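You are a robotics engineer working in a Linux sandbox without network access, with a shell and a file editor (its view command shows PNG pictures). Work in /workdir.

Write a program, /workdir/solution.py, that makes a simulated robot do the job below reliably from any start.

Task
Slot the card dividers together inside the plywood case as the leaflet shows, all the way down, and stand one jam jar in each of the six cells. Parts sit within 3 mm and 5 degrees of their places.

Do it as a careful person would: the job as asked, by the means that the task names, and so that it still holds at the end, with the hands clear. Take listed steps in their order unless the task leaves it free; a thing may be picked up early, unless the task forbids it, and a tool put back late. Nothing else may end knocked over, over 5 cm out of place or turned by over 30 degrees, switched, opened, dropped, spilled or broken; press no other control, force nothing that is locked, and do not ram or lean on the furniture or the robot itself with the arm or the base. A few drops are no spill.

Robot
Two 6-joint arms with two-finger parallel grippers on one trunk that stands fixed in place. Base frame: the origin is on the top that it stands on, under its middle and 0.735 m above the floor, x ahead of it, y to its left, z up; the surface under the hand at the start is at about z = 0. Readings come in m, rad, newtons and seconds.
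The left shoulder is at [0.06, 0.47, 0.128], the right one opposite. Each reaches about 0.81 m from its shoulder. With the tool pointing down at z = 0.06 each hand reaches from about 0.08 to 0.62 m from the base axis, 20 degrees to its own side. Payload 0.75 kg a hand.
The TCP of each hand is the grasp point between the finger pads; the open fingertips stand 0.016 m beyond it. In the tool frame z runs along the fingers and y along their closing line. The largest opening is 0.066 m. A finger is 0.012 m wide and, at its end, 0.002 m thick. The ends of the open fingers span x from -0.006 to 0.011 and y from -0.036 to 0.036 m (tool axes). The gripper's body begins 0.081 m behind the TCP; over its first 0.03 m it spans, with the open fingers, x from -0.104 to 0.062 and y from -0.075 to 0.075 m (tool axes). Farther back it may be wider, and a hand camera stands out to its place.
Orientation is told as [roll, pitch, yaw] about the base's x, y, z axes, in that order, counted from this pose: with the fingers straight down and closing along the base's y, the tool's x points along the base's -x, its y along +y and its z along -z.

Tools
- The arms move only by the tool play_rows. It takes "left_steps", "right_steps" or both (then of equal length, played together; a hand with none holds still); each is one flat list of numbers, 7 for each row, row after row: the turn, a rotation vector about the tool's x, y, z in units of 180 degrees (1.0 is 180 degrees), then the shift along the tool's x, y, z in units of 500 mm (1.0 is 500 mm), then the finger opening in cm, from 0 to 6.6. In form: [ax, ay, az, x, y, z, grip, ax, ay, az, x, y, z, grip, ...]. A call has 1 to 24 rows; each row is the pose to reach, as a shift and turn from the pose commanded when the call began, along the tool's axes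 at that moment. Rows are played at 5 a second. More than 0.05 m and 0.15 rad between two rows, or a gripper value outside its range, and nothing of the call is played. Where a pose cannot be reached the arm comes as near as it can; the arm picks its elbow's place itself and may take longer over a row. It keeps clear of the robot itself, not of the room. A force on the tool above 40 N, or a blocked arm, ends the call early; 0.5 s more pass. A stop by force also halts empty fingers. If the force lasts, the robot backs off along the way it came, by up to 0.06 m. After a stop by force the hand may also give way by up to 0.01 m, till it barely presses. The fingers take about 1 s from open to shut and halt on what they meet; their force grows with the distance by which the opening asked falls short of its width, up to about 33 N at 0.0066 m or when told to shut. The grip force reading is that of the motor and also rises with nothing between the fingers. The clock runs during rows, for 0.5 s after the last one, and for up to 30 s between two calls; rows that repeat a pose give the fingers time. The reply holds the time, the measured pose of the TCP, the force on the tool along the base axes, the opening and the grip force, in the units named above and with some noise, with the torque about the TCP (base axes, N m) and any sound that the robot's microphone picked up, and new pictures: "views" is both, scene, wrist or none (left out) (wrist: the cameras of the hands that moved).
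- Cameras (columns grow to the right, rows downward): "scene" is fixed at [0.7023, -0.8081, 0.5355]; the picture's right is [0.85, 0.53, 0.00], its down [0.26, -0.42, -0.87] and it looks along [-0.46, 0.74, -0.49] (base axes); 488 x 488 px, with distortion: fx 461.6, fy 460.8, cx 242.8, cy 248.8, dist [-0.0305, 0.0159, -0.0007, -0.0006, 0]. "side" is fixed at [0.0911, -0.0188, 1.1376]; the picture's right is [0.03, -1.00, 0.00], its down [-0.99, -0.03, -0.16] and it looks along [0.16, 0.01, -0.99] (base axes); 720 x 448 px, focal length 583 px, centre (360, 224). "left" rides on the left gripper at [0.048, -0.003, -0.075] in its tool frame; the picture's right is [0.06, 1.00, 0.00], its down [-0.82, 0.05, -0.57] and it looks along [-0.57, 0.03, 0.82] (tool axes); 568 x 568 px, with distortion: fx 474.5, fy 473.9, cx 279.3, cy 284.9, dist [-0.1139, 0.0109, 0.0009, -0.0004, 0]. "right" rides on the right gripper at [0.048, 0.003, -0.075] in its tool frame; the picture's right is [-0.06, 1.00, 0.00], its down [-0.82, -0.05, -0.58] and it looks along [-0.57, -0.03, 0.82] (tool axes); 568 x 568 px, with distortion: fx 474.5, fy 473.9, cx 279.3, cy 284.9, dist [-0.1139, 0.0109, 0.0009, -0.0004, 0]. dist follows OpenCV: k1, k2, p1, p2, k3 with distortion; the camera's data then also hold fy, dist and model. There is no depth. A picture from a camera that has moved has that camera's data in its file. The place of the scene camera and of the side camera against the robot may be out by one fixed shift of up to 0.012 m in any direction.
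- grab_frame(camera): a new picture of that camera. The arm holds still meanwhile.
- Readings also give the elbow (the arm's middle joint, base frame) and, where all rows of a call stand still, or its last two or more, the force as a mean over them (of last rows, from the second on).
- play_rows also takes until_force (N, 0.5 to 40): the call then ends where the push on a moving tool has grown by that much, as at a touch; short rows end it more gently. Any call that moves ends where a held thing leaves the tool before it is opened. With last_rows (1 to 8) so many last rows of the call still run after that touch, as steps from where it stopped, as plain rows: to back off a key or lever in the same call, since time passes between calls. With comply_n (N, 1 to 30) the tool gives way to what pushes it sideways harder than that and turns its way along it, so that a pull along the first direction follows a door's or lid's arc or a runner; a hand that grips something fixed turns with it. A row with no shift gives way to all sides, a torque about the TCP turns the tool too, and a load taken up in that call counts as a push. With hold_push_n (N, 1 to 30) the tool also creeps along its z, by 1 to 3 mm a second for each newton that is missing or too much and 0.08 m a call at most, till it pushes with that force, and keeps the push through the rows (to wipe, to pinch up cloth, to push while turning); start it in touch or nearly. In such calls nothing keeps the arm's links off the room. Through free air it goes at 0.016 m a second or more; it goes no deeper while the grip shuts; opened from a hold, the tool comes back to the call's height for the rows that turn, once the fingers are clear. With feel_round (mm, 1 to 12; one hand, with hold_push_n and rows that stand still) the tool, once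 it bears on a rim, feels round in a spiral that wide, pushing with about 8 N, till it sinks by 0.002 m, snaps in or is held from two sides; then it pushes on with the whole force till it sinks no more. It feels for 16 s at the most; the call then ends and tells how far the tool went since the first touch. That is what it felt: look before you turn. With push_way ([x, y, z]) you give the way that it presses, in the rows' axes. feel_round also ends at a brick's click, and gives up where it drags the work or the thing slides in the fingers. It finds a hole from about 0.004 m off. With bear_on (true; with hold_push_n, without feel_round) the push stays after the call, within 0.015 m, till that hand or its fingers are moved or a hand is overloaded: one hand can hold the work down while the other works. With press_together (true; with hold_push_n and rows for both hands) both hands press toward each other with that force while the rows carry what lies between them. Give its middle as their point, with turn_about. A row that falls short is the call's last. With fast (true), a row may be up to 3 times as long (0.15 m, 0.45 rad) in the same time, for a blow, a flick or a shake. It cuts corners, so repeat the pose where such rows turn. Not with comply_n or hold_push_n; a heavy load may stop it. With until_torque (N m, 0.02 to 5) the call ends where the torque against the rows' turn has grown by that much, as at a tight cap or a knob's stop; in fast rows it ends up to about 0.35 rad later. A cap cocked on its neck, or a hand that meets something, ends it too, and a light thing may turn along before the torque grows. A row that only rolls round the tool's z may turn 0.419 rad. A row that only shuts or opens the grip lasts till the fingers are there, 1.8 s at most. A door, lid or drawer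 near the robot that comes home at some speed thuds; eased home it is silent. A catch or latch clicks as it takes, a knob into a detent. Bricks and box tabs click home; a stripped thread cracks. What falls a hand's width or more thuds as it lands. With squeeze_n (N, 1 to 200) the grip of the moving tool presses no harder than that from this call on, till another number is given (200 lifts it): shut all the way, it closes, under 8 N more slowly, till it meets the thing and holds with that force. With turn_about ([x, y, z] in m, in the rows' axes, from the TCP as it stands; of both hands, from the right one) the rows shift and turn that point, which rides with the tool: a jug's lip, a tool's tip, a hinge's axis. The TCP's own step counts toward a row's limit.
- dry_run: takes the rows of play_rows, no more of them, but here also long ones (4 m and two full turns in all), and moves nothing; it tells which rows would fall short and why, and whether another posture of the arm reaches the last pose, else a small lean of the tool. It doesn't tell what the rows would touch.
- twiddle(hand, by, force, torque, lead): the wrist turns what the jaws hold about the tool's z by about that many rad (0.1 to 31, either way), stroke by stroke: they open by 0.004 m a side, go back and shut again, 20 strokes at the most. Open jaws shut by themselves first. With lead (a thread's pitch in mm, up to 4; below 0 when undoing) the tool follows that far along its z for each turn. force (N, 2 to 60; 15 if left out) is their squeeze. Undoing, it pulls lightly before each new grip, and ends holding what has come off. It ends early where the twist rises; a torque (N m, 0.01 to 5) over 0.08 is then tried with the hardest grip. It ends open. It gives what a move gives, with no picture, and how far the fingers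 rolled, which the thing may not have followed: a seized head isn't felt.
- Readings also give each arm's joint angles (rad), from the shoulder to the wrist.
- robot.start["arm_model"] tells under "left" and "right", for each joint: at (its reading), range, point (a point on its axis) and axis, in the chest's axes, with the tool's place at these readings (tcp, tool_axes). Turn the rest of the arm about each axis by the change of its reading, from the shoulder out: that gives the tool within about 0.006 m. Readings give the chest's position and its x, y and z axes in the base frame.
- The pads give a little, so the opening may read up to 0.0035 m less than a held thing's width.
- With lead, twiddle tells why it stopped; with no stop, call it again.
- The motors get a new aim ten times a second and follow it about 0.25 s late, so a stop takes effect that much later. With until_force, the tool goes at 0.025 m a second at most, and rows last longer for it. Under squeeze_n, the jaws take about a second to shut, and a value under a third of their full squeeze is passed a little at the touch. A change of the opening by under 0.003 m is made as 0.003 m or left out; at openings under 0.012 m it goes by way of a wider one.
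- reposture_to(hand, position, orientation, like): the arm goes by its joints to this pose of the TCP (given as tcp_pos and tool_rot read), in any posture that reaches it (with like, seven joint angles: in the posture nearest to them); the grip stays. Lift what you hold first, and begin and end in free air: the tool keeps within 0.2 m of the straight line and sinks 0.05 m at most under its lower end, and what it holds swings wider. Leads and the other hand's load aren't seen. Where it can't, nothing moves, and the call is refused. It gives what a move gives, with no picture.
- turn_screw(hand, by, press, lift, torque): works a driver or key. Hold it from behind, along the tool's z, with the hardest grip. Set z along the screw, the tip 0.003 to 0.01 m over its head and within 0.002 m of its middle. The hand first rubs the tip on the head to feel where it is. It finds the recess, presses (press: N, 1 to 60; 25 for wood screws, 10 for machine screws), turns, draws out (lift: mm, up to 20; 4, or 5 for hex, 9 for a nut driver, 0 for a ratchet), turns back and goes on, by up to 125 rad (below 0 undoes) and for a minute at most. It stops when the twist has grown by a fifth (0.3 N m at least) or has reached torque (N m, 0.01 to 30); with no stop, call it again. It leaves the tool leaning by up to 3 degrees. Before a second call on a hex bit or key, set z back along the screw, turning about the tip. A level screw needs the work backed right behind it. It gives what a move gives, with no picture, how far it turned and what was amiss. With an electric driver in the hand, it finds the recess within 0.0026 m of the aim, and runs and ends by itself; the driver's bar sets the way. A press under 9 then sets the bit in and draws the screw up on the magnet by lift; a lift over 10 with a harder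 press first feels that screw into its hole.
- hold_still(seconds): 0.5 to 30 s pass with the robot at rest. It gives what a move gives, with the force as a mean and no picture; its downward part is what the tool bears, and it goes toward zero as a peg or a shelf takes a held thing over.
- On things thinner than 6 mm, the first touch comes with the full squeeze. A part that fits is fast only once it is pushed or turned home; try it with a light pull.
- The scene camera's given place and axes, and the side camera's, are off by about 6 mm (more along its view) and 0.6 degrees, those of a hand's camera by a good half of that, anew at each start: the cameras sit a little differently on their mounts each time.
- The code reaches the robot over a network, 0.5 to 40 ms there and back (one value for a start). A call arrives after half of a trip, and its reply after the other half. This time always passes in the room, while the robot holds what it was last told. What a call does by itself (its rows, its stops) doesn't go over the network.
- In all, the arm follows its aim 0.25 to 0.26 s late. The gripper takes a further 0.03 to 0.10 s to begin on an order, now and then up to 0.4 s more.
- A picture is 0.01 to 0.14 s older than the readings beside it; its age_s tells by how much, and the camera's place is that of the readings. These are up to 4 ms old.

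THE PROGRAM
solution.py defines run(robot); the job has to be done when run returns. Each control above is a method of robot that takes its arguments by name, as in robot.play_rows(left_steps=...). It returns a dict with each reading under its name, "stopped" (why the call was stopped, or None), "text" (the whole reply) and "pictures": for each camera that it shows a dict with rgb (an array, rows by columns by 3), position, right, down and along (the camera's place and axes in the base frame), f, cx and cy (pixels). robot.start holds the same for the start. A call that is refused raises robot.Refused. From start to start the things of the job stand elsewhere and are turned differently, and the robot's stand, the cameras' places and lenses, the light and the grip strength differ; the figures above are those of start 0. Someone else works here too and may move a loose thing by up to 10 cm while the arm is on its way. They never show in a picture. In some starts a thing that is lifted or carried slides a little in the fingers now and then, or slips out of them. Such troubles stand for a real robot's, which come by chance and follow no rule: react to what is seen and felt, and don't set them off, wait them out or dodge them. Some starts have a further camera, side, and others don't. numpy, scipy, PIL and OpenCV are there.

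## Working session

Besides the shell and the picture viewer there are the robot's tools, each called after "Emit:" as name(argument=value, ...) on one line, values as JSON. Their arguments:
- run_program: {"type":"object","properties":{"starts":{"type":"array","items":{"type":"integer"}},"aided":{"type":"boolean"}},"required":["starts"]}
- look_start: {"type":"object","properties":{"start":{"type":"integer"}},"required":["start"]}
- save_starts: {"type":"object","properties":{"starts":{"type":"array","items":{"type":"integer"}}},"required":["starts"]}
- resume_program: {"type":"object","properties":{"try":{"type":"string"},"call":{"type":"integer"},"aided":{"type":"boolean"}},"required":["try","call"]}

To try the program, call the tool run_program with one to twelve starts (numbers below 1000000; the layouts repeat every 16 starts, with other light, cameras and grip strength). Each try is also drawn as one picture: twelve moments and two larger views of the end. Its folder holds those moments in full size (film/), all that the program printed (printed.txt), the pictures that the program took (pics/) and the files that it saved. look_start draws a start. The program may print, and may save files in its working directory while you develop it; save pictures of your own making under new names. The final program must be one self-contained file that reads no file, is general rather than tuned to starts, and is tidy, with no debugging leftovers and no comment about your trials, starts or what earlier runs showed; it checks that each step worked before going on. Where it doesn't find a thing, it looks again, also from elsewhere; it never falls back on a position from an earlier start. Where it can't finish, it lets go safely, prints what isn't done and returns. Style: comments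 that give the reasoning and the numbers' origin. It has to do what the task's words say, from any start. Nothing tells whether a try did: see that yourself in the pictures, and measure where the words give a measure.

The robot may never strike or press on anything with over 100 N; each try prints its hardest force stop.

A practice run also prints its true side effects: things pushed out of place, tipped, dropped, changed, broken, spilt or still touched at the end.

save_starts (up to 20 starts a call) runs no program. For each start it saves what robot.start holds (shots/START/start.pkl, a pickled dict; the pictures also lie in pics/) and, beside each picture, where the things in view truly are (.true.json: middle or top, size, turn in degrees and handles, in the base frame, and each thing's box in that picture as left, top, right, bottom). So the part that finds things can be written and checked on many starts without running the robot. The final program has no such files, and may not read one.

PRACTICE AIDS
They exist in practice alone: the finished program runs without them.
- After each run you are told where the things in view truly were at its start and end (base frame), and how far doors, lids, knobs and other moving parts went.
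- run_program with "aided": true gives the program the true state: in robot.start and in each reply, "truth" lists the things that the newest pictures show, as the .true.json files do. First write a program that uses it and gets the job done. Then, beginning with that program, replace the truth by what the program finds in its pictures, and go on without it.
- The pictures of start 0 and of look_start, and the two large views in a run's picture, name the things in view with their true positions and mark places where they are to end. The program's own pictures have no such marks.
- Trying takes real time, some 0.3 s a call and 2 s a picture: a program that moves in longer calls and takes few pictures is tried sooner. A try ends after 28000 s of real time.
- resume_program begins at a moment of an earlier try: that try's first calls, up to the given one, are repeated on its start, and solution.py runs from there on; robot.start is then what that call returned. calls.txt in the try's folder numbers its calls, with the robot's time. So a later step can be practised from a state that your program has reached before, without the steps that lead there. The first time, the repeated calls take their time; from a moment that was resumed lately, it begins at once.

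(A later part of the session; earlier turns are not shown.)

View /workdir/dev/v.png

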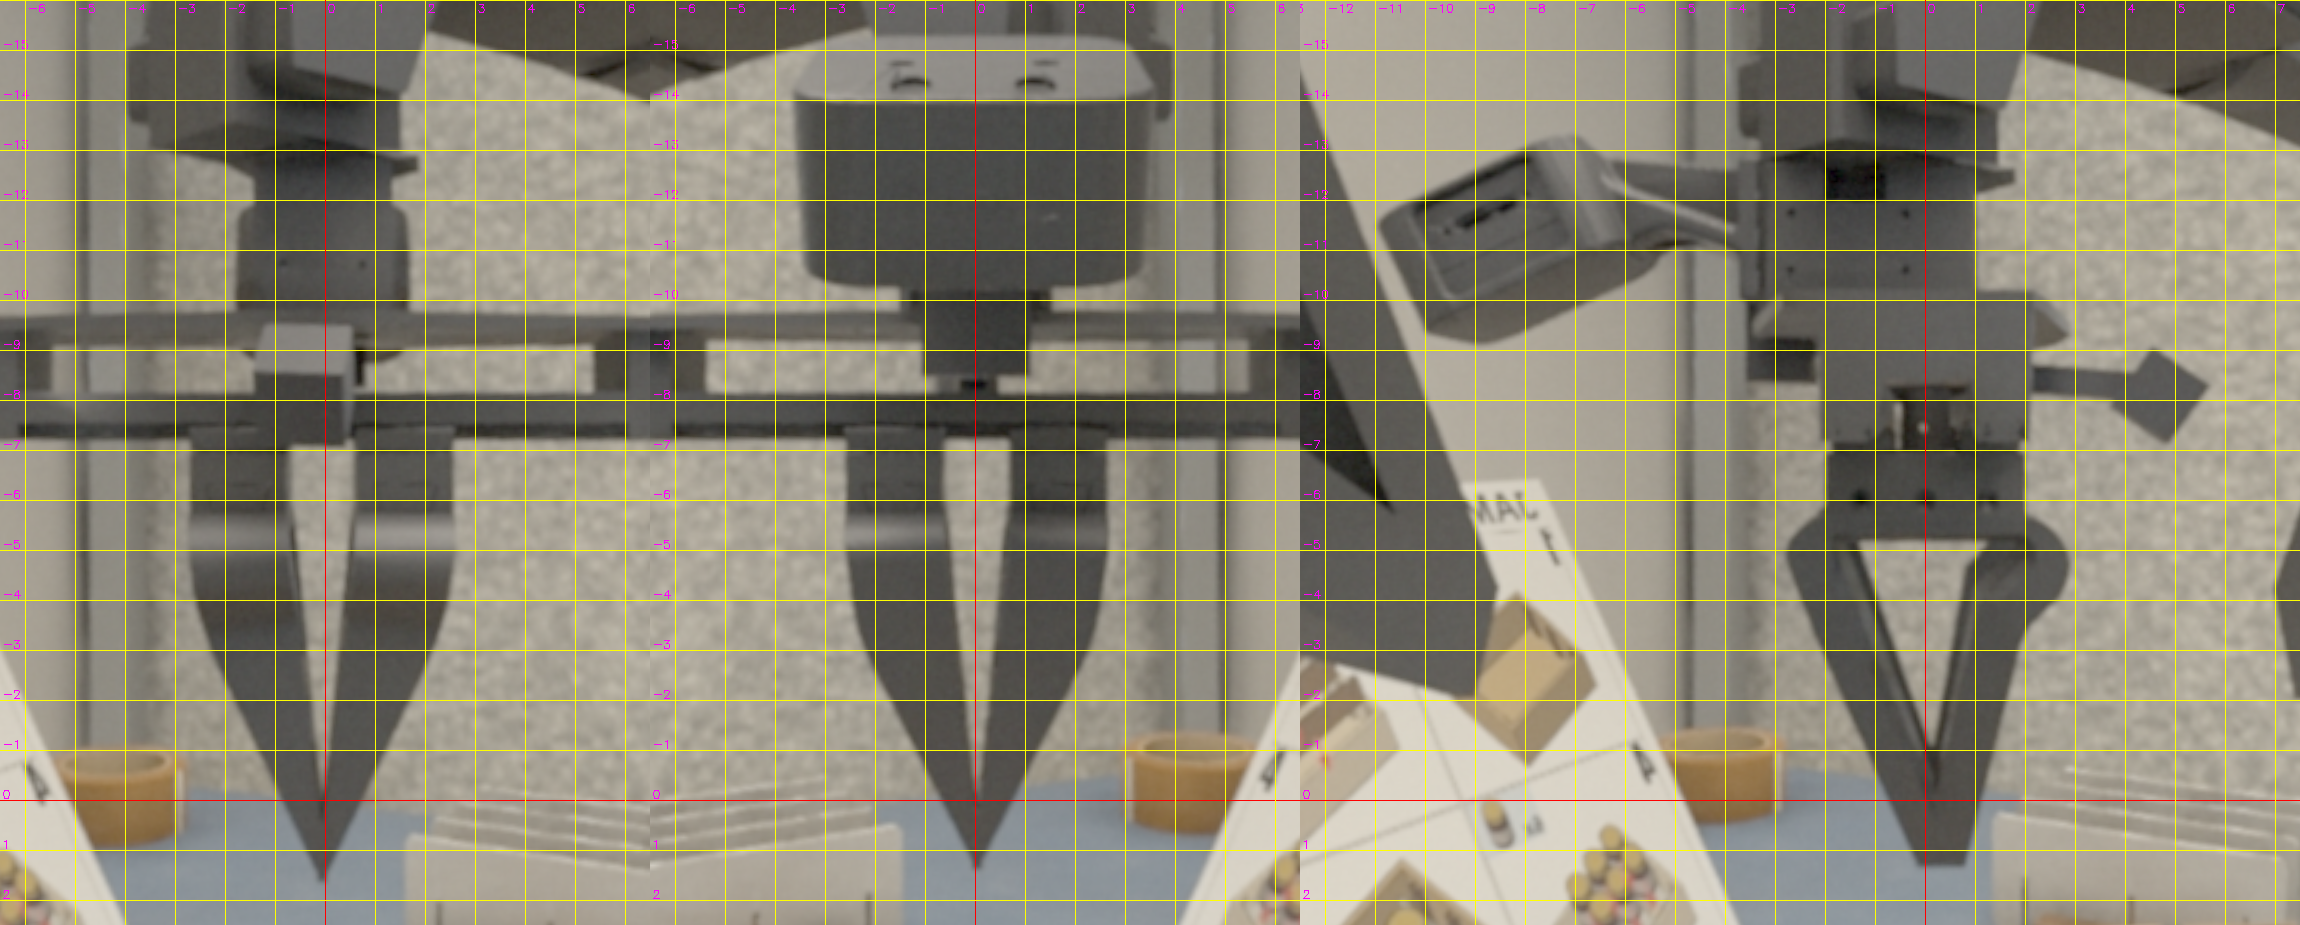

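```bash
cd /workdir; ls; ls src dev runs; wc -l src/*.py dev/*.py; cat src/p0_head.py src/p1_shapes.py
```

```text
dev
pics
runs
shots
solution.py
src
start0
dev:
base0.py
build.py
calls.py
dbg.py
e1.py
e2.py
e3.py
ex1.py
ex2.py
ex3.py
lib.py
scenes.png
shapefit.py
show.py
sides.png
summ.py
sv.py
t1.py
t10.py
t11.py
t12.py
t13.py
t14.py
t15.py
t16.py
t17.py
t18.py
t19.py
t2.py
t3.py
t4.py
t5.py
t6.py
t7.py
t8.py
t9.py
util.py
v.png
v2.png
views.pkl
vis0.py

runs:
002_start0
003_start3
004_start27
004_start6
004_start9
005_start9
006_start3
006_start8
007_start3
007_start8

src:
p0_head.py
p1_shapes.py
p2_vision.py
p3_world.py
p4_arm.py
p5_room.py
p6_eyes.py
p7_plan.py
p8_job.py
    85 src/p0_head.py
   203 src/p1_shapes.py
   233 src/p2_vision.py
   108 src/p3_world.py
   208 src/p4_arm.py
    98 src/p5_room.py
   149 src/p6_eyes.py
   156 src/p7_plan.py
   291 src/p8_job.py
    32 dev/base0.py
     6 dev/build.py
     8 dev/calls.py
    87 dev/dbg.py
    16 dev/e1.py
    14 dev/e2.py
     7 dev/e3.py
    40 dev/ex1.py
    37 dev/ex2.py
    28 dev/ex3.py
  1531 dev/lib.py
    16 dev/shapefit.py
    12 dev/show.py
    22 dev/summ.py
    15 dev/sv.py
    11 dev/t1.py
    19 dev/t10.py
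    11 dev/t11.py
     5 dev/t12.py
    31 dev/t13.py
    14 dev/t14.py
    48 dev/t15.py
    14 dev/t16.py
    19 dev/t17.py
     8 dev/t18.py
    12 dev/t19.py
    24 dev/t2.py
    36 dev/t3.py
    31 dev/t4.py
    11 dev/t5.py
    12 dev/t6.py
    31 dev/t7.py
     4 dev/t8.py
    35 dev/t9.py
    38 dev/util.py
   155 dev/vis0.py
  3971 total
"""Slot the card dividers together in the plywood case and stand a jam jar in each cell.

The leaflet's order: three long dividers, slots up, into the guides on the case's end walls;
four cross dividers, slots down, across them; then the six jars.

The lead-ins leave about 4 mm for error, while the arms' readings are off by degrees. So the
program fits edge models of the things to the hand cameras' pictures, and one Kalman filter
estimates the things' places together with each arm's joint offsets and camera seat.
Lengths are in m and angles in rad throughout.
"""
import copy
import itertools

import cv2
import numpy as np
from numpy.linalg import norm
from scipy.linalg import block_diag
from scipy.spatial import ConvexHull
from scipy.spatial.transform import Rotation


class Trouble(Exception):
    """A step did not work out."""


# ---------------------------------------------------------------- poses (4 x 4 matrices)

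X, Y, Z = np.eye(3)
FINGERS_DOWN = np.diag([-1.0, 1.0, -1.0])    # the tool's axes at roll = pitch = yaw = 0


def pose(R=np.eye(3), p=(0, 0, 0)):
    T = np.eye(4)
    T[:3, :3], T[:3, 3] = R, p
    return T


def inv(T):
    return pose(T[:3, :3].T, -T[:3, :3].T @ T[:3, 3])


def turn(vector):
    return cv2.Rodrigues(np.asarray(vector, float))[0]


def carry(T, points):
    return points @ T[:3, :3].T + T[:3, 3]


def upright(x, y, yaw=0.0, z=0.0):
    return pose(turn(yaw * Z), (x, y, z))


def raised(T, dz):
    return pose(p=dz * Z) @ T


def heading(T):
    return np.arctan2(T[1, 0], T[0, 0])


def wrap(angle):
    return (angle + np.pi) % (2 * np.pi) - np.pi


def step(v):
    """The pose for a six-vector of shift and turn."""
    return pose(turn(v[3:]), v[:3])


def unstep(T):
    return np.r_[T[:3, 3], Rotation.from_matrix(T[:3, :3]).as_rotvec()]


def adjoint(T):
    """Takes a small shift and turn from the axes of T to those that T is given in."""
    R = T[:3, :3]
    return np.block([[R, np.cross(T[:3, 3], R.T).T], [np.zeros((3, 3)), R]])


def tool_axes(yaw, lean=0.0, roll=0.0):
    """The robot's roll, pitch, yaw. A positive lean points the fingers away from the camera."""
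    return turn(yaw * Z) @ turn(-lean * Y) @ turn(roll * X) @ FINGERS_DOWN


# ---------------------------------------------------------------- what the things look like

# Sizes as measured in close-up pictures. Each thing's origin is the middle of its underside.
CASE_X, CASE_Y, RIM = 0.124, 0.093, 0.099    # half length, half width, height
PLY = 0.009                                  # walls and floor
PITCH = 0.062                                # of guides, slots and cells
GUIDE_TOP = 0.086
CARD_H, CARD_T = 0.066, 0.003
RACK_PITCH, RACK_FLOOR, RACK_TOP = 0.036, 0.008, 0.024
JAR_R, LID_R, JAR_H, LID_H = 0.027, 0.0255, 0.088, 0.014
TIP, OPEN = 0.016, 0.066                     # fingertips beyond the TCP; the widest opening

# Colours of lit top faces. Only their ratios count, so a camera's colour cast drops out.
TABLE, WOOD, GUIDE, RACK = (90, 105, 128), (215, 168, 112), (125, 80, 48), (90, 58, 42)
BROWN, WHITE, GOLD, JAM = (170, 122, 80), (210, 200, 185), (190, 145, 40), (70, 30, 50)
BLACK = (45, 45, 45)


def oblong(xs, ys, z):
    return [(xs[0], ys[0], z), (xs[1], ys[0], z), (xs[1], ys[1], z), (xs[0], ys[1], z)]


class Shape:
    """A rigid thing made of convex pieces and upright drums, each of one colour."""

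    def __init__(self):
        self.pieces, self.drums, self.edges, self.skin = [], [], [], []

    def hull(self, points, colour=BLACK, spacing=0.01):
        """Also keeps points along its edges and across its faces, to check clearances with."""
        hull = ConvexHull(points)
        planes = hull.equations[np.unique(hull.equations.round(6) + 0.0, axis=0, return_index=True)[1]]
        self.pieces.append((planes, colour))
        self.skin.append(np.mean(points, 0))
        for i, j in {pair for face in hull.simplices for pair in itertools.combinations(sorted(face), 2)}:
            self.skin += list(np.linspace(points[i], points[j], int(norm(points[i] - points[j]) / spacing) + 2))
        return self

    def loft(self, sections, colour, edged=True):
        """A convex piece through some outlines with the same number of corners."""
        sections = np.array(sections, float)
        self.hull(sections.reshape(-1, 3), colour, 0.02)
        if edged:
            for ends in (sections, np.roll(sections, 1, 1)), (sections[:-1], sections[1:]):
                self.edges += list(np.stack(ends, 2).reshape(-1, 2, 3))

    def box(self, xs, ys, zs, colour, edged=True):
        self.loft([oblong(xs, ys, z) for z in zs], colour, edged)

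    def drum(self, radius, low, high, colour=BLACK, rings=(), flanks=False):
        """rings: the heights at which round edges show sharply; flanks: whether its sides do."""
        self.drums.append((radius, low, high, colour, flanks))
        self.skin.append((low + high) / 2 * Z)
        for angle in np.arange(24) * np.pi / 12:
            out, along = turn(angle * Z).T[:2] * radius
            self.skin += [out + low * Z, out + high * Z]
            self.edges += [(out + z * Z - 0.13 * along, out + z * Z + 0.13 * along) for z in rings]
        return self

    def finish(self):
        self.skin = np.unique(np.round(self.skin, 5), axis=0)
        self.low, self.high = self.skin.min(0) - 1e-5, self.skin.max(0) + 1e-5
        self.edges = np.reshape(self.edges, (-1, 2, 3))
        if self.pieces:
            most = max(len(p) for p, _ in self.pieces)
            self.planes = np.array([np.resize(p, (most, 4)) for p, _ in self.pieces])
            self.colours = np.array([c for _, c in self.pieces], float)
        return self

    def gap(self, points, most):
        """How near the points come, if nearer than most. Off a corner it tells somewhat less."""
        points = points[((points > self.low - most) & (points < self.high + most)).all(1)]
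        if self.pieces and len(points):
            most = min(most, (self.planes[..., :3] @ points.T + self.planes[..., 3:]).max(1).min())
        for radius, low, high, _, _ in self.drums:
            x, y, z = points.T
            most = np.max([np.hypot(x, y) - radius, z - high, low - z], 0).min(initial=most)
        return most

    def outline(self, eye):
        """Its edges, with the drums' flanks as they are seen from the eye."""
        flanks = []
        for radius, low, high, _, shown in self.drums:
            if shown and np.hypot(*eye[:2]) > 1.2 * radius:
                for sign in (-1, 1):
                    a = np.arctan2(eye[1], eye[0]) + sign * np.arccos(radius / np.hypot(*eye[:2]))
                    flanks.append([(radius * np.cos(a), radius * np.sin(a), z) for z in (low, high)])
        return np.concatenate([self.edges, np.reshape(flanks, (-1, 2, 3))])

    def hit(self, eye, rays):
        """For each ray: where it meets the thing (inf if not), and the normal and colour there."""
        reach, normal, colour = np.full(len(rays), np.inf), np.zeros(rays.shape), np.zeros(rays.shape)
        rays = np.where(np.abs(rays) < 1e-12, 1e-12, rays)
        a, b = (self.low - eye) / rays, (self.high - eye) / rays
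        near = np.flatnonzero(np.maximum(np.minimum(a, b).max(1), 0) < np.maximum(a, b).min(1))
        rays, every = rays[near], np.arange(len(near))

        def keep(t, n, c):
            first = t < reach[near]
            reach[near[first]], normal[near[first]] = t[first], n[first]
            colour[near[first]] = np.broadcast_to(c, n.shape)[first]

        if self.pieces and len(near):
            normals = self.planes[..., :3]
            slope = (rays @ normals.reshape(-1, 3).T).reshape(len(rays), *normals.shape[:2])
            t = -(self.planes[..., 3] + normals @ eye + 1e-5) / np.where(slope == 0, 1e-12, slope)
            entries = np.where(slope < 0, t, -np.inf)
            entry = entries.max(2)
            entry[(entry > np.where(slope >= 0, t, np.inf).min(2)) | (entry < 0)] = np.inf
            piece = entry.argmin(1)
            keep(entry[every, piece], normals[piece, entries[every, piece].argmax(1)], self.colours[piece])
        for radius, low, high, paint, _ in self.drums:
            square, mid = (rays[:, :2] ** 2).sum(1), -rays[:, :2] @ eye[:2]
            root = mid ** 2 - square * (eye[:2] @ eye[:2] - (radius - 5e-5) ** 2)
            half = np.sqrt(np.maximum(root, 0))
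            ends = np.sort((np.array([low, high]) - eye[2]) / rays[:, 2:], axis=1)
            flank = (mid - half) / square
            t = np.maximum(flank, ends[:, 0])
            n = np.where((flank > ends[:, 0])[:, None], (eye + t[:, None] * rays) * (1, 1, 0) / radius, Z)
            keep(np.where((root > 0) & (t > 0) & (t < np.minimum((mid + half) / square, ends[:, 1])), t, np.inf),
                 n, paint)
        return reach, normal, colour


def case_shape():
    shape, x, y = Shape(), CASE_X - PLY, CASE_Y - PLY
    shape.box((-x, x), (-y, y), (0, PLY), WOOD)
    rib = (0.008, 0.0019, PLY), (0.008, 0.0019, 0.079), (0.003, 0.007, GUIDE_TOP)    # depth, half the gap, height
    for s in (-1, 1):
        shape.box((-CASE_X, CASE_X), (s * y, s * CASE_Y), (0, RIM), WOOD)
        shape.box((s * x, s * CASE_X), (-y, y), (0, RIM), WOOD)
        for at in (-PITCH, 0, PITCH):    # a guide: two ribs that taper at the top, and the wall in their shade
            for side in (-1, 1):
                shape.loft([oblong((s * x, s * (x - deep)), (at + side * half, at + side * 0.008), z)
                            for deep, half, z in rib], GUIDE)
            shape.box((s * (x - 1e-4), s * x), (at - 0.002, at + 0.002), (PLY, 0.079), RACK, False)
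    return shape.finish()


def card_shape(half, slots, colour, slots_up):
    """Slots are 4 mm wide and go half way; each tooth's corners are cut by 3 x 6 mm."""
    shape, top, root = Shape(), CARD_H, 0.0325
    lefts = [-half] + list((np.arange(slots) - (slots - 1) / 2) * PITCH + 0.002)
    teeth = [[(a, root), (a, top - 0.006), (a + 0.003, top), (-b - 0.003, top), (-b, top - 0.006), (-b, root)]
             for a, b in zip(lefts, lefts[::-1])]
    spine = [(0.003 - half, 0), (half - 0.003, 0), (half, 0.003), (half, root), (-half, root), (-half, 0.003)]
    for outline in teeth + [spine]:
        shape.loft([[(x, y, z if slots_up else top - z) for x, z in outline] for y in (-CARD_T / 2, CARD_T / 2)], colour)
    return shape.finish()


def rack_shape(half, cards):
    """A plate with ribs, which leave a 4 mm groove for each divider."""
    shape, ys = Shape(), (np.arange(cards) - (cards - 1) / 2) * RACK_PITCH
    end = ys[-1] + 0.022
    shape.box((-half, half), (-end, end), (0, RACK_FLOOR), RACK)
    for a, b in zip([-end, *(ys + 0.002)], [*(ys - 0.002), end]):
        shape.box((-half, half), (a, b), (RACK_FLOOR, RACK_TOP), RACK)
    return shape.finish()


def jar_shape():
    """The label may face any way, so the flanks count only below and above it."""
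    shape, neck = Shape(), JAR_H - LID_H
    shape.drum(JAR_R, 0.002, 0.012, JAM, [0.002], True).drum(JAR_R, 0.012, 0.05, JAM)
    shape.drum(JAR_R, 0.05, 0.066, JAM, [], True).drum(LID_R - 0.002, 0.066, neck, JAM)
    return shape.drum(LID_R, neck, JAR_H, GOLD, [neck, JAR_H], True).finish()


def block(xs, ys, zs):
    return np.array(list(itertools.product(xs, ys, zs)), float)


def finger_shape(side):
    """In the tool's axes, when shut. It is 2 mm thick at its tip and flares out by 35 degrees."""
    blade = np.r_[block((-0.006, 0.006), (0, 0.002), (TIP,)), block((-0.033, 0.008), (0.006, 0.03), (-0.044,)),
                  [(0.006, 0.031, -0.024)]]
    bracket = block((-0.033, 0.008), (0.012, 0.062), (-0.024, -0.08))
    return Shape().hull(blade * (1, side, 1), spacing=0.004).hull(bracket * (1, side, 1), spacing=0.015).finish()


def solid(*blocks):
    shape = Shape()
    for spans in blocks:
        shape.hull(block(*spans), spacing=0.025)
    return shape.finish()


FINGERS = finger_shape(-1), finger_shape(1)
PALM = solid(((-0.04, 0.025), (-0.075, 0.075), (-0.078, -0.115)),     # the fingers' rail
             ((-0.112, -0.04), (-0.024, 0.024), (-0.083, -0.14)),     # the housing in front
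             ((0.025, 0.066), (-0.016, 0.016), (-0.07, -0.11)),       # the camera
             ((-0.04, 0.04), (-0.04, 0.04), (-0.115, -0.23)))         # the wrist
UPPER_ARM = solid(((-0.03, 0.09), (-0.055, 0.055), (0, 0.33)))
FOREARM = solid(((-0.035, 0.035), (-0.05, 0.05), (0, 0.32)))
MAST = Shape().drum(0.055, 0, 0.06).drum(0.045, 0.06, 0.13).drum(0.03, 0.13, 1.0).finish()
PEDESTAL = Shape().drum(0.11, 0, 0.025).drum(0.07, 0.025, 0.16).finish()


def hand(tool, opening):
    return [(finger, tool @ pose(p=side * opening / 2 * Y)) for finger, side in zip(FINGERS, (-1, 1))] + [(PALM, tool)]
```

```bash
cd /workdir; cat src/p2_vision.py src/p3_world.py
```

```text
# ---------------------------------------------------------------- matching shapes to pictures

class View:
    """One picture of a hand camera. Points are in the camera's axes (right, down, along)."""

    def __init__(self, picture, arm):
        self.arm, self.rgb = arm, picture["rgb"]
        self.f = np.array([picture["f"], picture.get("fy", picture["f"])])
        self.centre = np.array([picture["cx"], picture["cy"]])
        self.dist = np.array(picture.get("dist", np.zeros(5)), float)
        self.image = cv2.GaussianBlur(self.rgb.astype(np.float32), (0, 0), 0.8)    # evens the grain
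        self.size = np.array(self.rgb.shape[1::-1])
        self.free = np.ones(self.rgb.shape[:2], bool)

    def pixels(self, points):
        depth = np.maximum(points[..., 2], 1e-3)
        x, y = points[..., 0] / depth, points[..., 1] / depth
        k1, k2, p1, p2 = self.dist[:4]
        rr = np.minimum(x * x + y * y, 2.0)    # the polynomial holds no farther out
        g = 1 + rr * (k1 + rr * k2)
        return self.centre + self.f * np.stack([x * g + 2 * p1 * x * y + p2 * (rr + 2 * x * x),
                                                y * g + p1 * (rr + 2 * y * y) + 2 * p2 * x * y], -1)

    def rays(self, pixels):
        rays = np.ones(pixels.shape[:-1] + (3,))
        rays[..., :2] = (pixels - self.centre) / self.f
        for _ in range(5):
            rays[..., :2] += (pixels - self.pixels(rays)) / self.f
        return rays

    def colours(self, pixels, image=None):
        grid = pixels.astype(np.float32)
        return cv2.remap(self.image if image is None else image, grid[..., 0], grid[..., 1],
                         cv2.INTER_LINEAR, borderMode=cv2.BORDER_REPLICATE)

    def shows(self, pixels):
        inside = ((pixels > 4) & (pixels < self.size - 5)).all(-1)
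        u, v = np.moveaxis((pixels * inside[..., None]).astype(int), -1, 0)
        return inside & self.free[v, u]

    def blank_out(self, hands, margin):
        """Marks what the hands hide; hands are (shape, pose in the camera's axes)."""
        grid = np.stack(np.meshgrid(*[np.arange(3.5, n, 8) for n in self.size]), -1)
        rays = self.rays(grid).reshape(-1, 3)
        hidden = np.any([np.isfinite(shape.hit(inv(T)[:3, 3], rays @ T[:3, :3])[0]) for shape, T in hands], 0)
        hidden = cv2.resize(hidden.reshape(grid.shape[:2]).astype(np.uint8), None, fx=8, fy=8,
                            interpolation=cv2.INTER_NEAREST)
        hidden = cv2.resize(hidden, tuple(map(int, self.size)), interpolation=cv2.INTER_NEAREST)
        self.free = self.free & (cv2.distanceTransform(1 - hidden, cv2.DIST_L2, 3) > margin)

    def slopes(self, points, normals):
        """Pixels moved along the normals for a small shift and turn of the points."""
        shift = np.stack([((self.pixels(points + 1e-6 * e) - self.pixels(points)) * normals).sum(1)
                          for e in (X, Y, Z)], 1) * 1e6
        return np.c_[shift, np.cross(points, shift)]


def cast(scene, camera, rays):
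    """Depth, colour and share of light along a camera's rays. The light comes mainly from above:
    upright faces show a little over half as bright as level ones."""
    eye, rays = camera[:3, 3], rays @ camera[:3, :3].T
    depth = eye[2] / np.maximum(-rays[:, 2], 1e-3)
    colour, light = np.tile(np.array(TABLE, float), (len(rays), 1)), np.ones(len(rays))
    for shape, T in scene:
        R = T[:3, :3]
        reach, normal, paint = shape.hit((eye - T[:3, 3]) @ R, rays @ R)
        first = reach < depth
        depth[first], colour[first] = reach[first], paint[first]
        light[first] = 0.58 + 0.42 * np.maximum(normal[first] @ R[2], 0)
    return depth, colour, light


class Marks:
    """Points on the edges that some shapes should show in a picture, 7 pixels apart.

    parts: (shape, pose) in the axes of what is tracked; seen: these axes in the camera's;
    camera and scene, in the base frame, tell what hides an edge and what lies behind it.
    """

    def __init__(self, view, parts, seen, camera, scene):
        self.view = view
        edges = np.concatenate([carry(seen @ T, shape.outline(inv(seen @ T)[:3, 3])) for shape, T in parts])
        start, along = edges[:, 0], edges[:, 1] - edges[:, 0]
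        middle = start + along / 2
        length = norm(np.cross(along, middle), axis=1) / np.maximum((middle ** 2).sum(1), 0.005)
        count = np.clip(np.rint(length * view.f[0] / 7).astype(int), 1, 90) * (length * view.f[0] > 4)
        edge = np.repeat(np.arange(len(edges)), count)
        part = (np.arange(len(edge)) - (np.cumsum(count) - count)[edge] + 0.5) / count[edge]
        points = start[edge] + along[edge] * part[:, None]
        keep = np.flatnonzero((points[:, 2] > 0.03) & view.shows(view.pixels(points)))
        keep = keep[(1 - cast(scene, camera, points[keep])[0]) * points[keep, 2] < 0.0004]
        at = view.pixels(points[keep])
        tangent = view.pixels(points[keep] + 1e-3 * along[edge[keep]]) - at
        normal = tangent[:, ::-1] * (-1, 1) / (norm(tangent, axis=1, keepdims=True) + 1e-12)
        ahead, behind = (cast(scene, camera, view.rays(at + s * 1.5 * normal)) for s in (1, -1))
        lighter = np.log(ahead[2] / behind[2])
        contrast = np.log(ahead[1] / behind[1]) + lighter[:, None]
        # Shade can turn a step in brightness round, unless it is large or that from a top to its side.
        # Then the hue has to tell, or else a step of either sign counts, where one face hides another.
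        bright, apart = contrast.mean(1), np.abs(ahead[0] - behind[0]) > 0.008
        sure = (np.abs(bright) > 0.48) | (bright * lighter > 0.1) & ~apart
        contrast -= (bright * ~sure)[:, None]
        either = norm(contrast, axis=1) < 0.2
        contrast[either] = 1
        clear = ~either | apart
        self.edge, self.part = edge[keep[clear]], part[keep[clear]]
        self.points, self.normals, self.either = carry(inv(seen), points[keep[clear]]), normal[clear], either[clear]
        self.contrast = (contrast / norm(contrast, axis=1, keepdims=True))[clear]

    def __len__(self):
        return len(self.points)

    def profiles(self, seen, reach):
        """How much the colour changes the expected way, at half-pixel steps across each edge."""
        offsets = np.arange(-2 * int(reach) - 3, 2 * int(reach) + 4) / 2
        at = self.view.pixels(carry(seen, self.points))
        line = at[:, None] + offsets[:, None] * self.normals[:, None]
        tangent = (self.normals[:, ::-1] * (1, -1))[:, None]
        colour = sum(self.view.colours(line + k * tangent) for k in (-1.5, 0, 1.5)) / 3
        change, level = colour[:, 4:] - colour[:, :-4], cv2.blur(colour, (9, 1))[:, 2:-2] + 12
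        # The edge lies where the plain change peaks; its strength is the change over the brightness.
        plain = (change / level.mean(1, keepdims=True) * self.contrast[:, None]).sum(2)
        strength = (change / level * self.contrast[:, None]).sum(2) * self.view.shows(line[:, 2:-2])
        plain[self.either], strength[self.either] = np.abs(plain[self.either]), np.abs(strength[self.either])
        return at, offsets[2:-2], plain, strength

    def match(self, seen, reach):
        """Pairs each point with the likeliest edge within reach pixels."""
        at, offsets, plain, strength = self.profiles(seen, reach)
        before, here, after = plain[:, :-2], plain[:, 1:-1], plain[:, 2:]
        peak = (here >= before) & (here > after) & (strength[:, 1:-1] > 0.07)    # above the wood's grain
        merit = peak * np.sqrt(np.abs(strength[:, 1:-1])) * np.exp(-0.7 * (offsets[1:-1] / reach) ** 2)
        best = np.arange(len(at)), merit.argmax(1)
        fine = 0.25 * (before - after)[best] / np.minimum((before - 2 * here + after)[best], -1e-9)
        self.found = merit[best] > 0
        self.targets = at + (self.found * (offsets[1:-1][best[1]] + fine))[:, None] * self.normals

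    def misses(self, seen):
        return ((self.targets - self.view.pixels(carry(seen, self.points))) * self.normals).sum(1)

    def noise(self, seen):
        """Half a pixel, and a quarter of a millimetre for rounded edges."""
        return np.hypot(0.5, 0.00025 * self.view.f[0] / carry(seen, self.points)[:, 2])

    def weigh(self, seen, slack=1.5):
        # Neighbours on an edge share their error, so ten of them count as one measurement.
        noise = self.noise(seen)
        self.weights = self.found / noise ** 2 / 10 / (1 + (self.misses(seen) / noise / slack) ** 2)

    def normal_equations(self, seen):
        slopes = self.view.slopes(carry(seen, self.points), self.normals)
        return slopes.T @ (slopes * self.weights[:, None]), slopes.T @ (self.weights * self.misses(seen))

    def agreeing(self, seen):
        return self.found & (np.abs(self.misses(seen)) < 2 * self.noise(seen))


def align(marks_at, seen, spread):
    """Moves a thing's pose in the camera's axes till its edges lie on the picture's.

    spread is the covariance of the first guess. Random trials within it, drawn ever closer
    round the best ones, keep the fit from settling on a neighbouring, parallel edge.
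    Returns the pose and its marks, or None if too little of the thing is in view.
    """
    marks, guess, rng = marks_at(seen), seen, np.random.default_rng(0)
    if len(marks) < 12:
        return None
    stiffness = np.linalg.inv(spread)
    slopes = marks.view.slopes(carry(seen, marks.points), marks.normals)
    searched = np.linalg.inv(stiffness + slopes.T @ slopes / len(marks) / 6.0 ** 2)    # 6 pixels at most
    blur = np.sqrt(np.mean((slopes @ searched * slopes).sum(1)))
    if blur > 1:
        _, offsets, _, strength = marks.profiles(seen, min(4 * blur + 3, 36))
        strength, mean = np.clip(strength, -0.1, 0.25).astype(np.float32), np.zeros(6)
        for shrink in (1.3, 0.7, 0.4, 0.2, 0.1):
            trials = mean + shrink * rng.standard_normal((600, 6)) @ np.linalg.cholesky(searched).T
            trials[0] = mean
            soft = cv2.GaussianBlur(strength, (0, 1), max(0.6 * shrink * blur, 1))
            column = np.clip(np.rint(2 * (trials @ slopes.T - offsets[0])).astype(int), 0, len(offsets) - 1)
            score = soft[np.arange(len(marks)), column].sum(1) - 0.1 * (trials @ stiffness * trials).sum(1)
            mean = trials[score.argmax()]
        seen = step(mean) @ seen
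    for reach in ((6, 4, 3) if blur > 3 else (4, 3)):
        if blur > 1 or reach == 3:
            marks = marks_at(seen)
            if len(marks) < 12:
                return None
        marks.match(seen, reach)
        for _ in range(3):
            marks.weigh(seen, reach / 2)
            information, pull = marks.normal_equations(seen)
            away = unstep(seen @ inv(guess))
            seen = step(np.linalg.solve(information + stiffness, pull - stiffness @ away)) @ seen
    return seen, marks


def candidates(view, camera, parts, middle, radius, yaws):
    """Likely (x, y, yaw) of an upright thing within radius of middle, the best first.

    The picture is laid flat at the height of the thing's top, where its top faces show in their
    true size, and brighter in red than the blue table and the shaded faces round them.
    """
    cell = 0.002
    top = max(carry(T, shape.high)[2] for shape, T in parts)
    half = int(max(np.hypot(*carry(T, np.array([s.low, s.high]))[:, :2].T).max() for s, T in parts) / cell) + 8
    ticks = np.arange(-half - int(radius / cell), half + int(radius / cell) + 1) * cell
    xs, ys = np.meshgrid(middle[0] + ticks, middle[1] + ticks)
    points = carry(inv(camera), np.stack([xs, ys, np.full(xs.shape, top)], -1))
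    at = view.pixels(points)
    shown = cv2.erode((view.shows(at) & (points[..., 2] > 0.03)).astype(np.uint8), np.ones((3, 3), np.uint8))

    def gradient(image):
        image = cv2.GaussianBlur(image, (0, 0), 0.7)
        return np.stack([cv2.Sobel(image, cv2.CV_32F, 1, 0), cv2.Sobel(image, cv2.CV_32F, 0, 1)], -1) / 8

    red = gradient(view.colours(at, np.log(cv2.GaussianBlur(view.image[..., 0], (0, 0), 1.0) + 12)))
    red *= (shown / np.hypot(norm(red, axis=2), 0.08))[..., None]    # strong edges count alike
    red = cv2.GaussianBlur(red, (0, 0), 0.004 / cell)
    grid = np.stack(np.meshgrid(*[np.arange(-half, half + 1) * cell] * 2), -1).reshape(-1, 2)
    rays, eye = np.c_[grid, np.full(len(grid), -10.0)], np.array([0, 0, top + 10.0])
    face = np.any([shape.hit(carry(inv(T), eye), rays @ T[:3, :3])[0] < 1.0001 for shape, T in parts], 0)
    face = face.reshape(2 * half + 1, -1).astype(np.float32)
    best = which = None
    for yaw in yaws:
        turned = cv2.warpAffine(face, cv2.getRotationMatrix2D((half, half), -np.degrees(yaw), 1), face.shape)
        score = cv2.matchTemplate(red, gradient(turned), cv2.TM_CCORR)
        which = np.full(score.shape, yaw) if best is None else np.where(score > best, yaw, which)
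        best = score if best is None else np.maximum(score, best)
    rows, columns = np.nonzero((best == cv2.dilate(best, np.ones((9, 9), np.uint8))) & (best > 0.25 * best.max()))
    order = np.argsort(-best[rows, columns])[:10]
    return [(xs[0, c + half], ys[r + half, 0], which[r, c]) for r, c in zip(rows[order], columns[order])]


# ---------------------------------------------------------------- the estimate of where all is

def doubt(shift, turns, pivot=np.eye(4)):
    """The root of a pose's covariance, from standard deviations along and about a pivot's axes."""
    return adjoint(pivot) * np.r_[np.broadcast_to(shift, 3), np.broadcast_to(turns, 3)]


def on_table(shift, yaw):
    return doubt((shift, shift, 0.0002), (0.0005, 0.0005, yaw))


class Belief:
    """Kalman filter over the errors of all poses and calibrations. Each owner has a block of it,
    tells by effects() what that does to its pose, and takes up corrections by nudge()."""

    def __init__(self):
        self.covariance, self.blocks = np.zeros((0, 0)), {}

    def reset(self, owner, root):
        if owner not in self.blocks:
            self.blocks[owner] = slice(len(self.covariance), len(self.covariance) + len(root))
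            self.covariance = np.pad(self.covariance, (0, len(root)))
        self.fade(self.blocks[owner], 0, root)

    def fade(self, block, kept, root):
        self.covariance[block] *= kept
        self.covariance[:, block] *= kept
        self.covariance[block, block] += root @ root.T

    def loosen(self, owner, root):
        self.fade(self.blocks[owner], 1, root)

    def effects(self, owner, columns):
        """6 x n matrix: how the state's errors shift and turn something, in the base frame."""
        matrix = np.zeros((6, len(self.covariance)))
        matrix[:, self.blocks[owner]] = columns
        return matrix

    def relative(self, arm, thing, q=None):
        """The thing's pose in the axes of the arm's camera, and how the state's errors move it there."""
        back = inv(arm.camera(q))
        return back @ thing.pose(), adjoint(back) @ (thing.effects() - arm.effects(q, camera=True))

    def spread(self, effects):
        return effects @ self.covariance @ effects.T + 1e-12 * np.eye(len(effects))

    def gain(self, effects, information):
        shared = self.covariance @ effects.T
        return shared @ np.linalg.inv(np.eye(len(effects)) + information @ effects @ shared)

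    def surprise(self, arm, thing, fit):
        """Squared Mahalanobis distance of a fitted pose from the expected one."""
        seen, effects = self.relative(arm, thing)
        away, information = unstep(fit.seen @ inv(seen)), fit.marks.normal_equations(fit.seen)[0]
        return away @ information @ np.linalg.solve(np.eye(6) + self.spread(effects) @ information, away)

    def fuse(self, arm, thing, marks):
        total = np.zeros(len(self.covariance))
        for _ in range(3):    # iterated, since the first corrections are far from linear
            seen, effects = self.relative(arm, thing)
            information, pull = marks.normal_equations(seen)
            gain = self.gain(effects, information)
            change = gain @ (pull + information @ effects @ total) - total
            for owner, block in self.blocks.items():
                owner.nudge(change[block])
            total += change
        self.covariance -= gain @ information @ effects @ self.covariance
        self.covariance = (self.covariance + self.covariance.T) / 2


class Thing:
    """A thing of the job. It rides on its holder: the table (None), another thing, or an arm."""

    def __init__(self, belief, name, shape, marks_needed):
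        self.belief, self.name, self.shape, self.marks_needed = belief, name, shape, marks_needed
        self.round = bool(shape.drums)
        self.ends = np.array([0 * Z, JAR_H * Z] if self.round else [shape.low[0] * X, shape.high[0] * X])
        self.put(None, None, np.zeros((6, 6)))

    def put(self, holder, local, root):
        self.holder, self.local = holder, local
        self.belief.reset(self, root)

    def known(self):
        return self.local is not None and (not isinstance(self.holder, Thing) or self.holder.known())

    def pose(self):
        return self.local if self.holder is None else self.holder.pose() @ self.local

    def effects(self):
        own = self.belief.effects(self, adjoint(self.pose()))
        return own if self.holder is None else own + self.holder.effects()

    def nudge(self, change):
        if self.local is not None:
            self.local = self.local @ step(change)

    def offsets(self, spot):
        """How far its ends lie from where they would at a spot, in the spot's axes, either way round."""
        local = inv(spot) @ self.pose()
        return carry(local, self.ends * (np.sign(local[0, 0]), 1, 1)) - self.ends

    def sway(self, base):
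        """6 x n matrix: how the state's errors shift its two ends against another thing."""
        effects = adjoint(inv(self.pose())) @ (self.effects() - base.effects())
        return np.concatenate([(adjoint(pose(p=-end)) @ effects)[:3] for end in self.ends])
```

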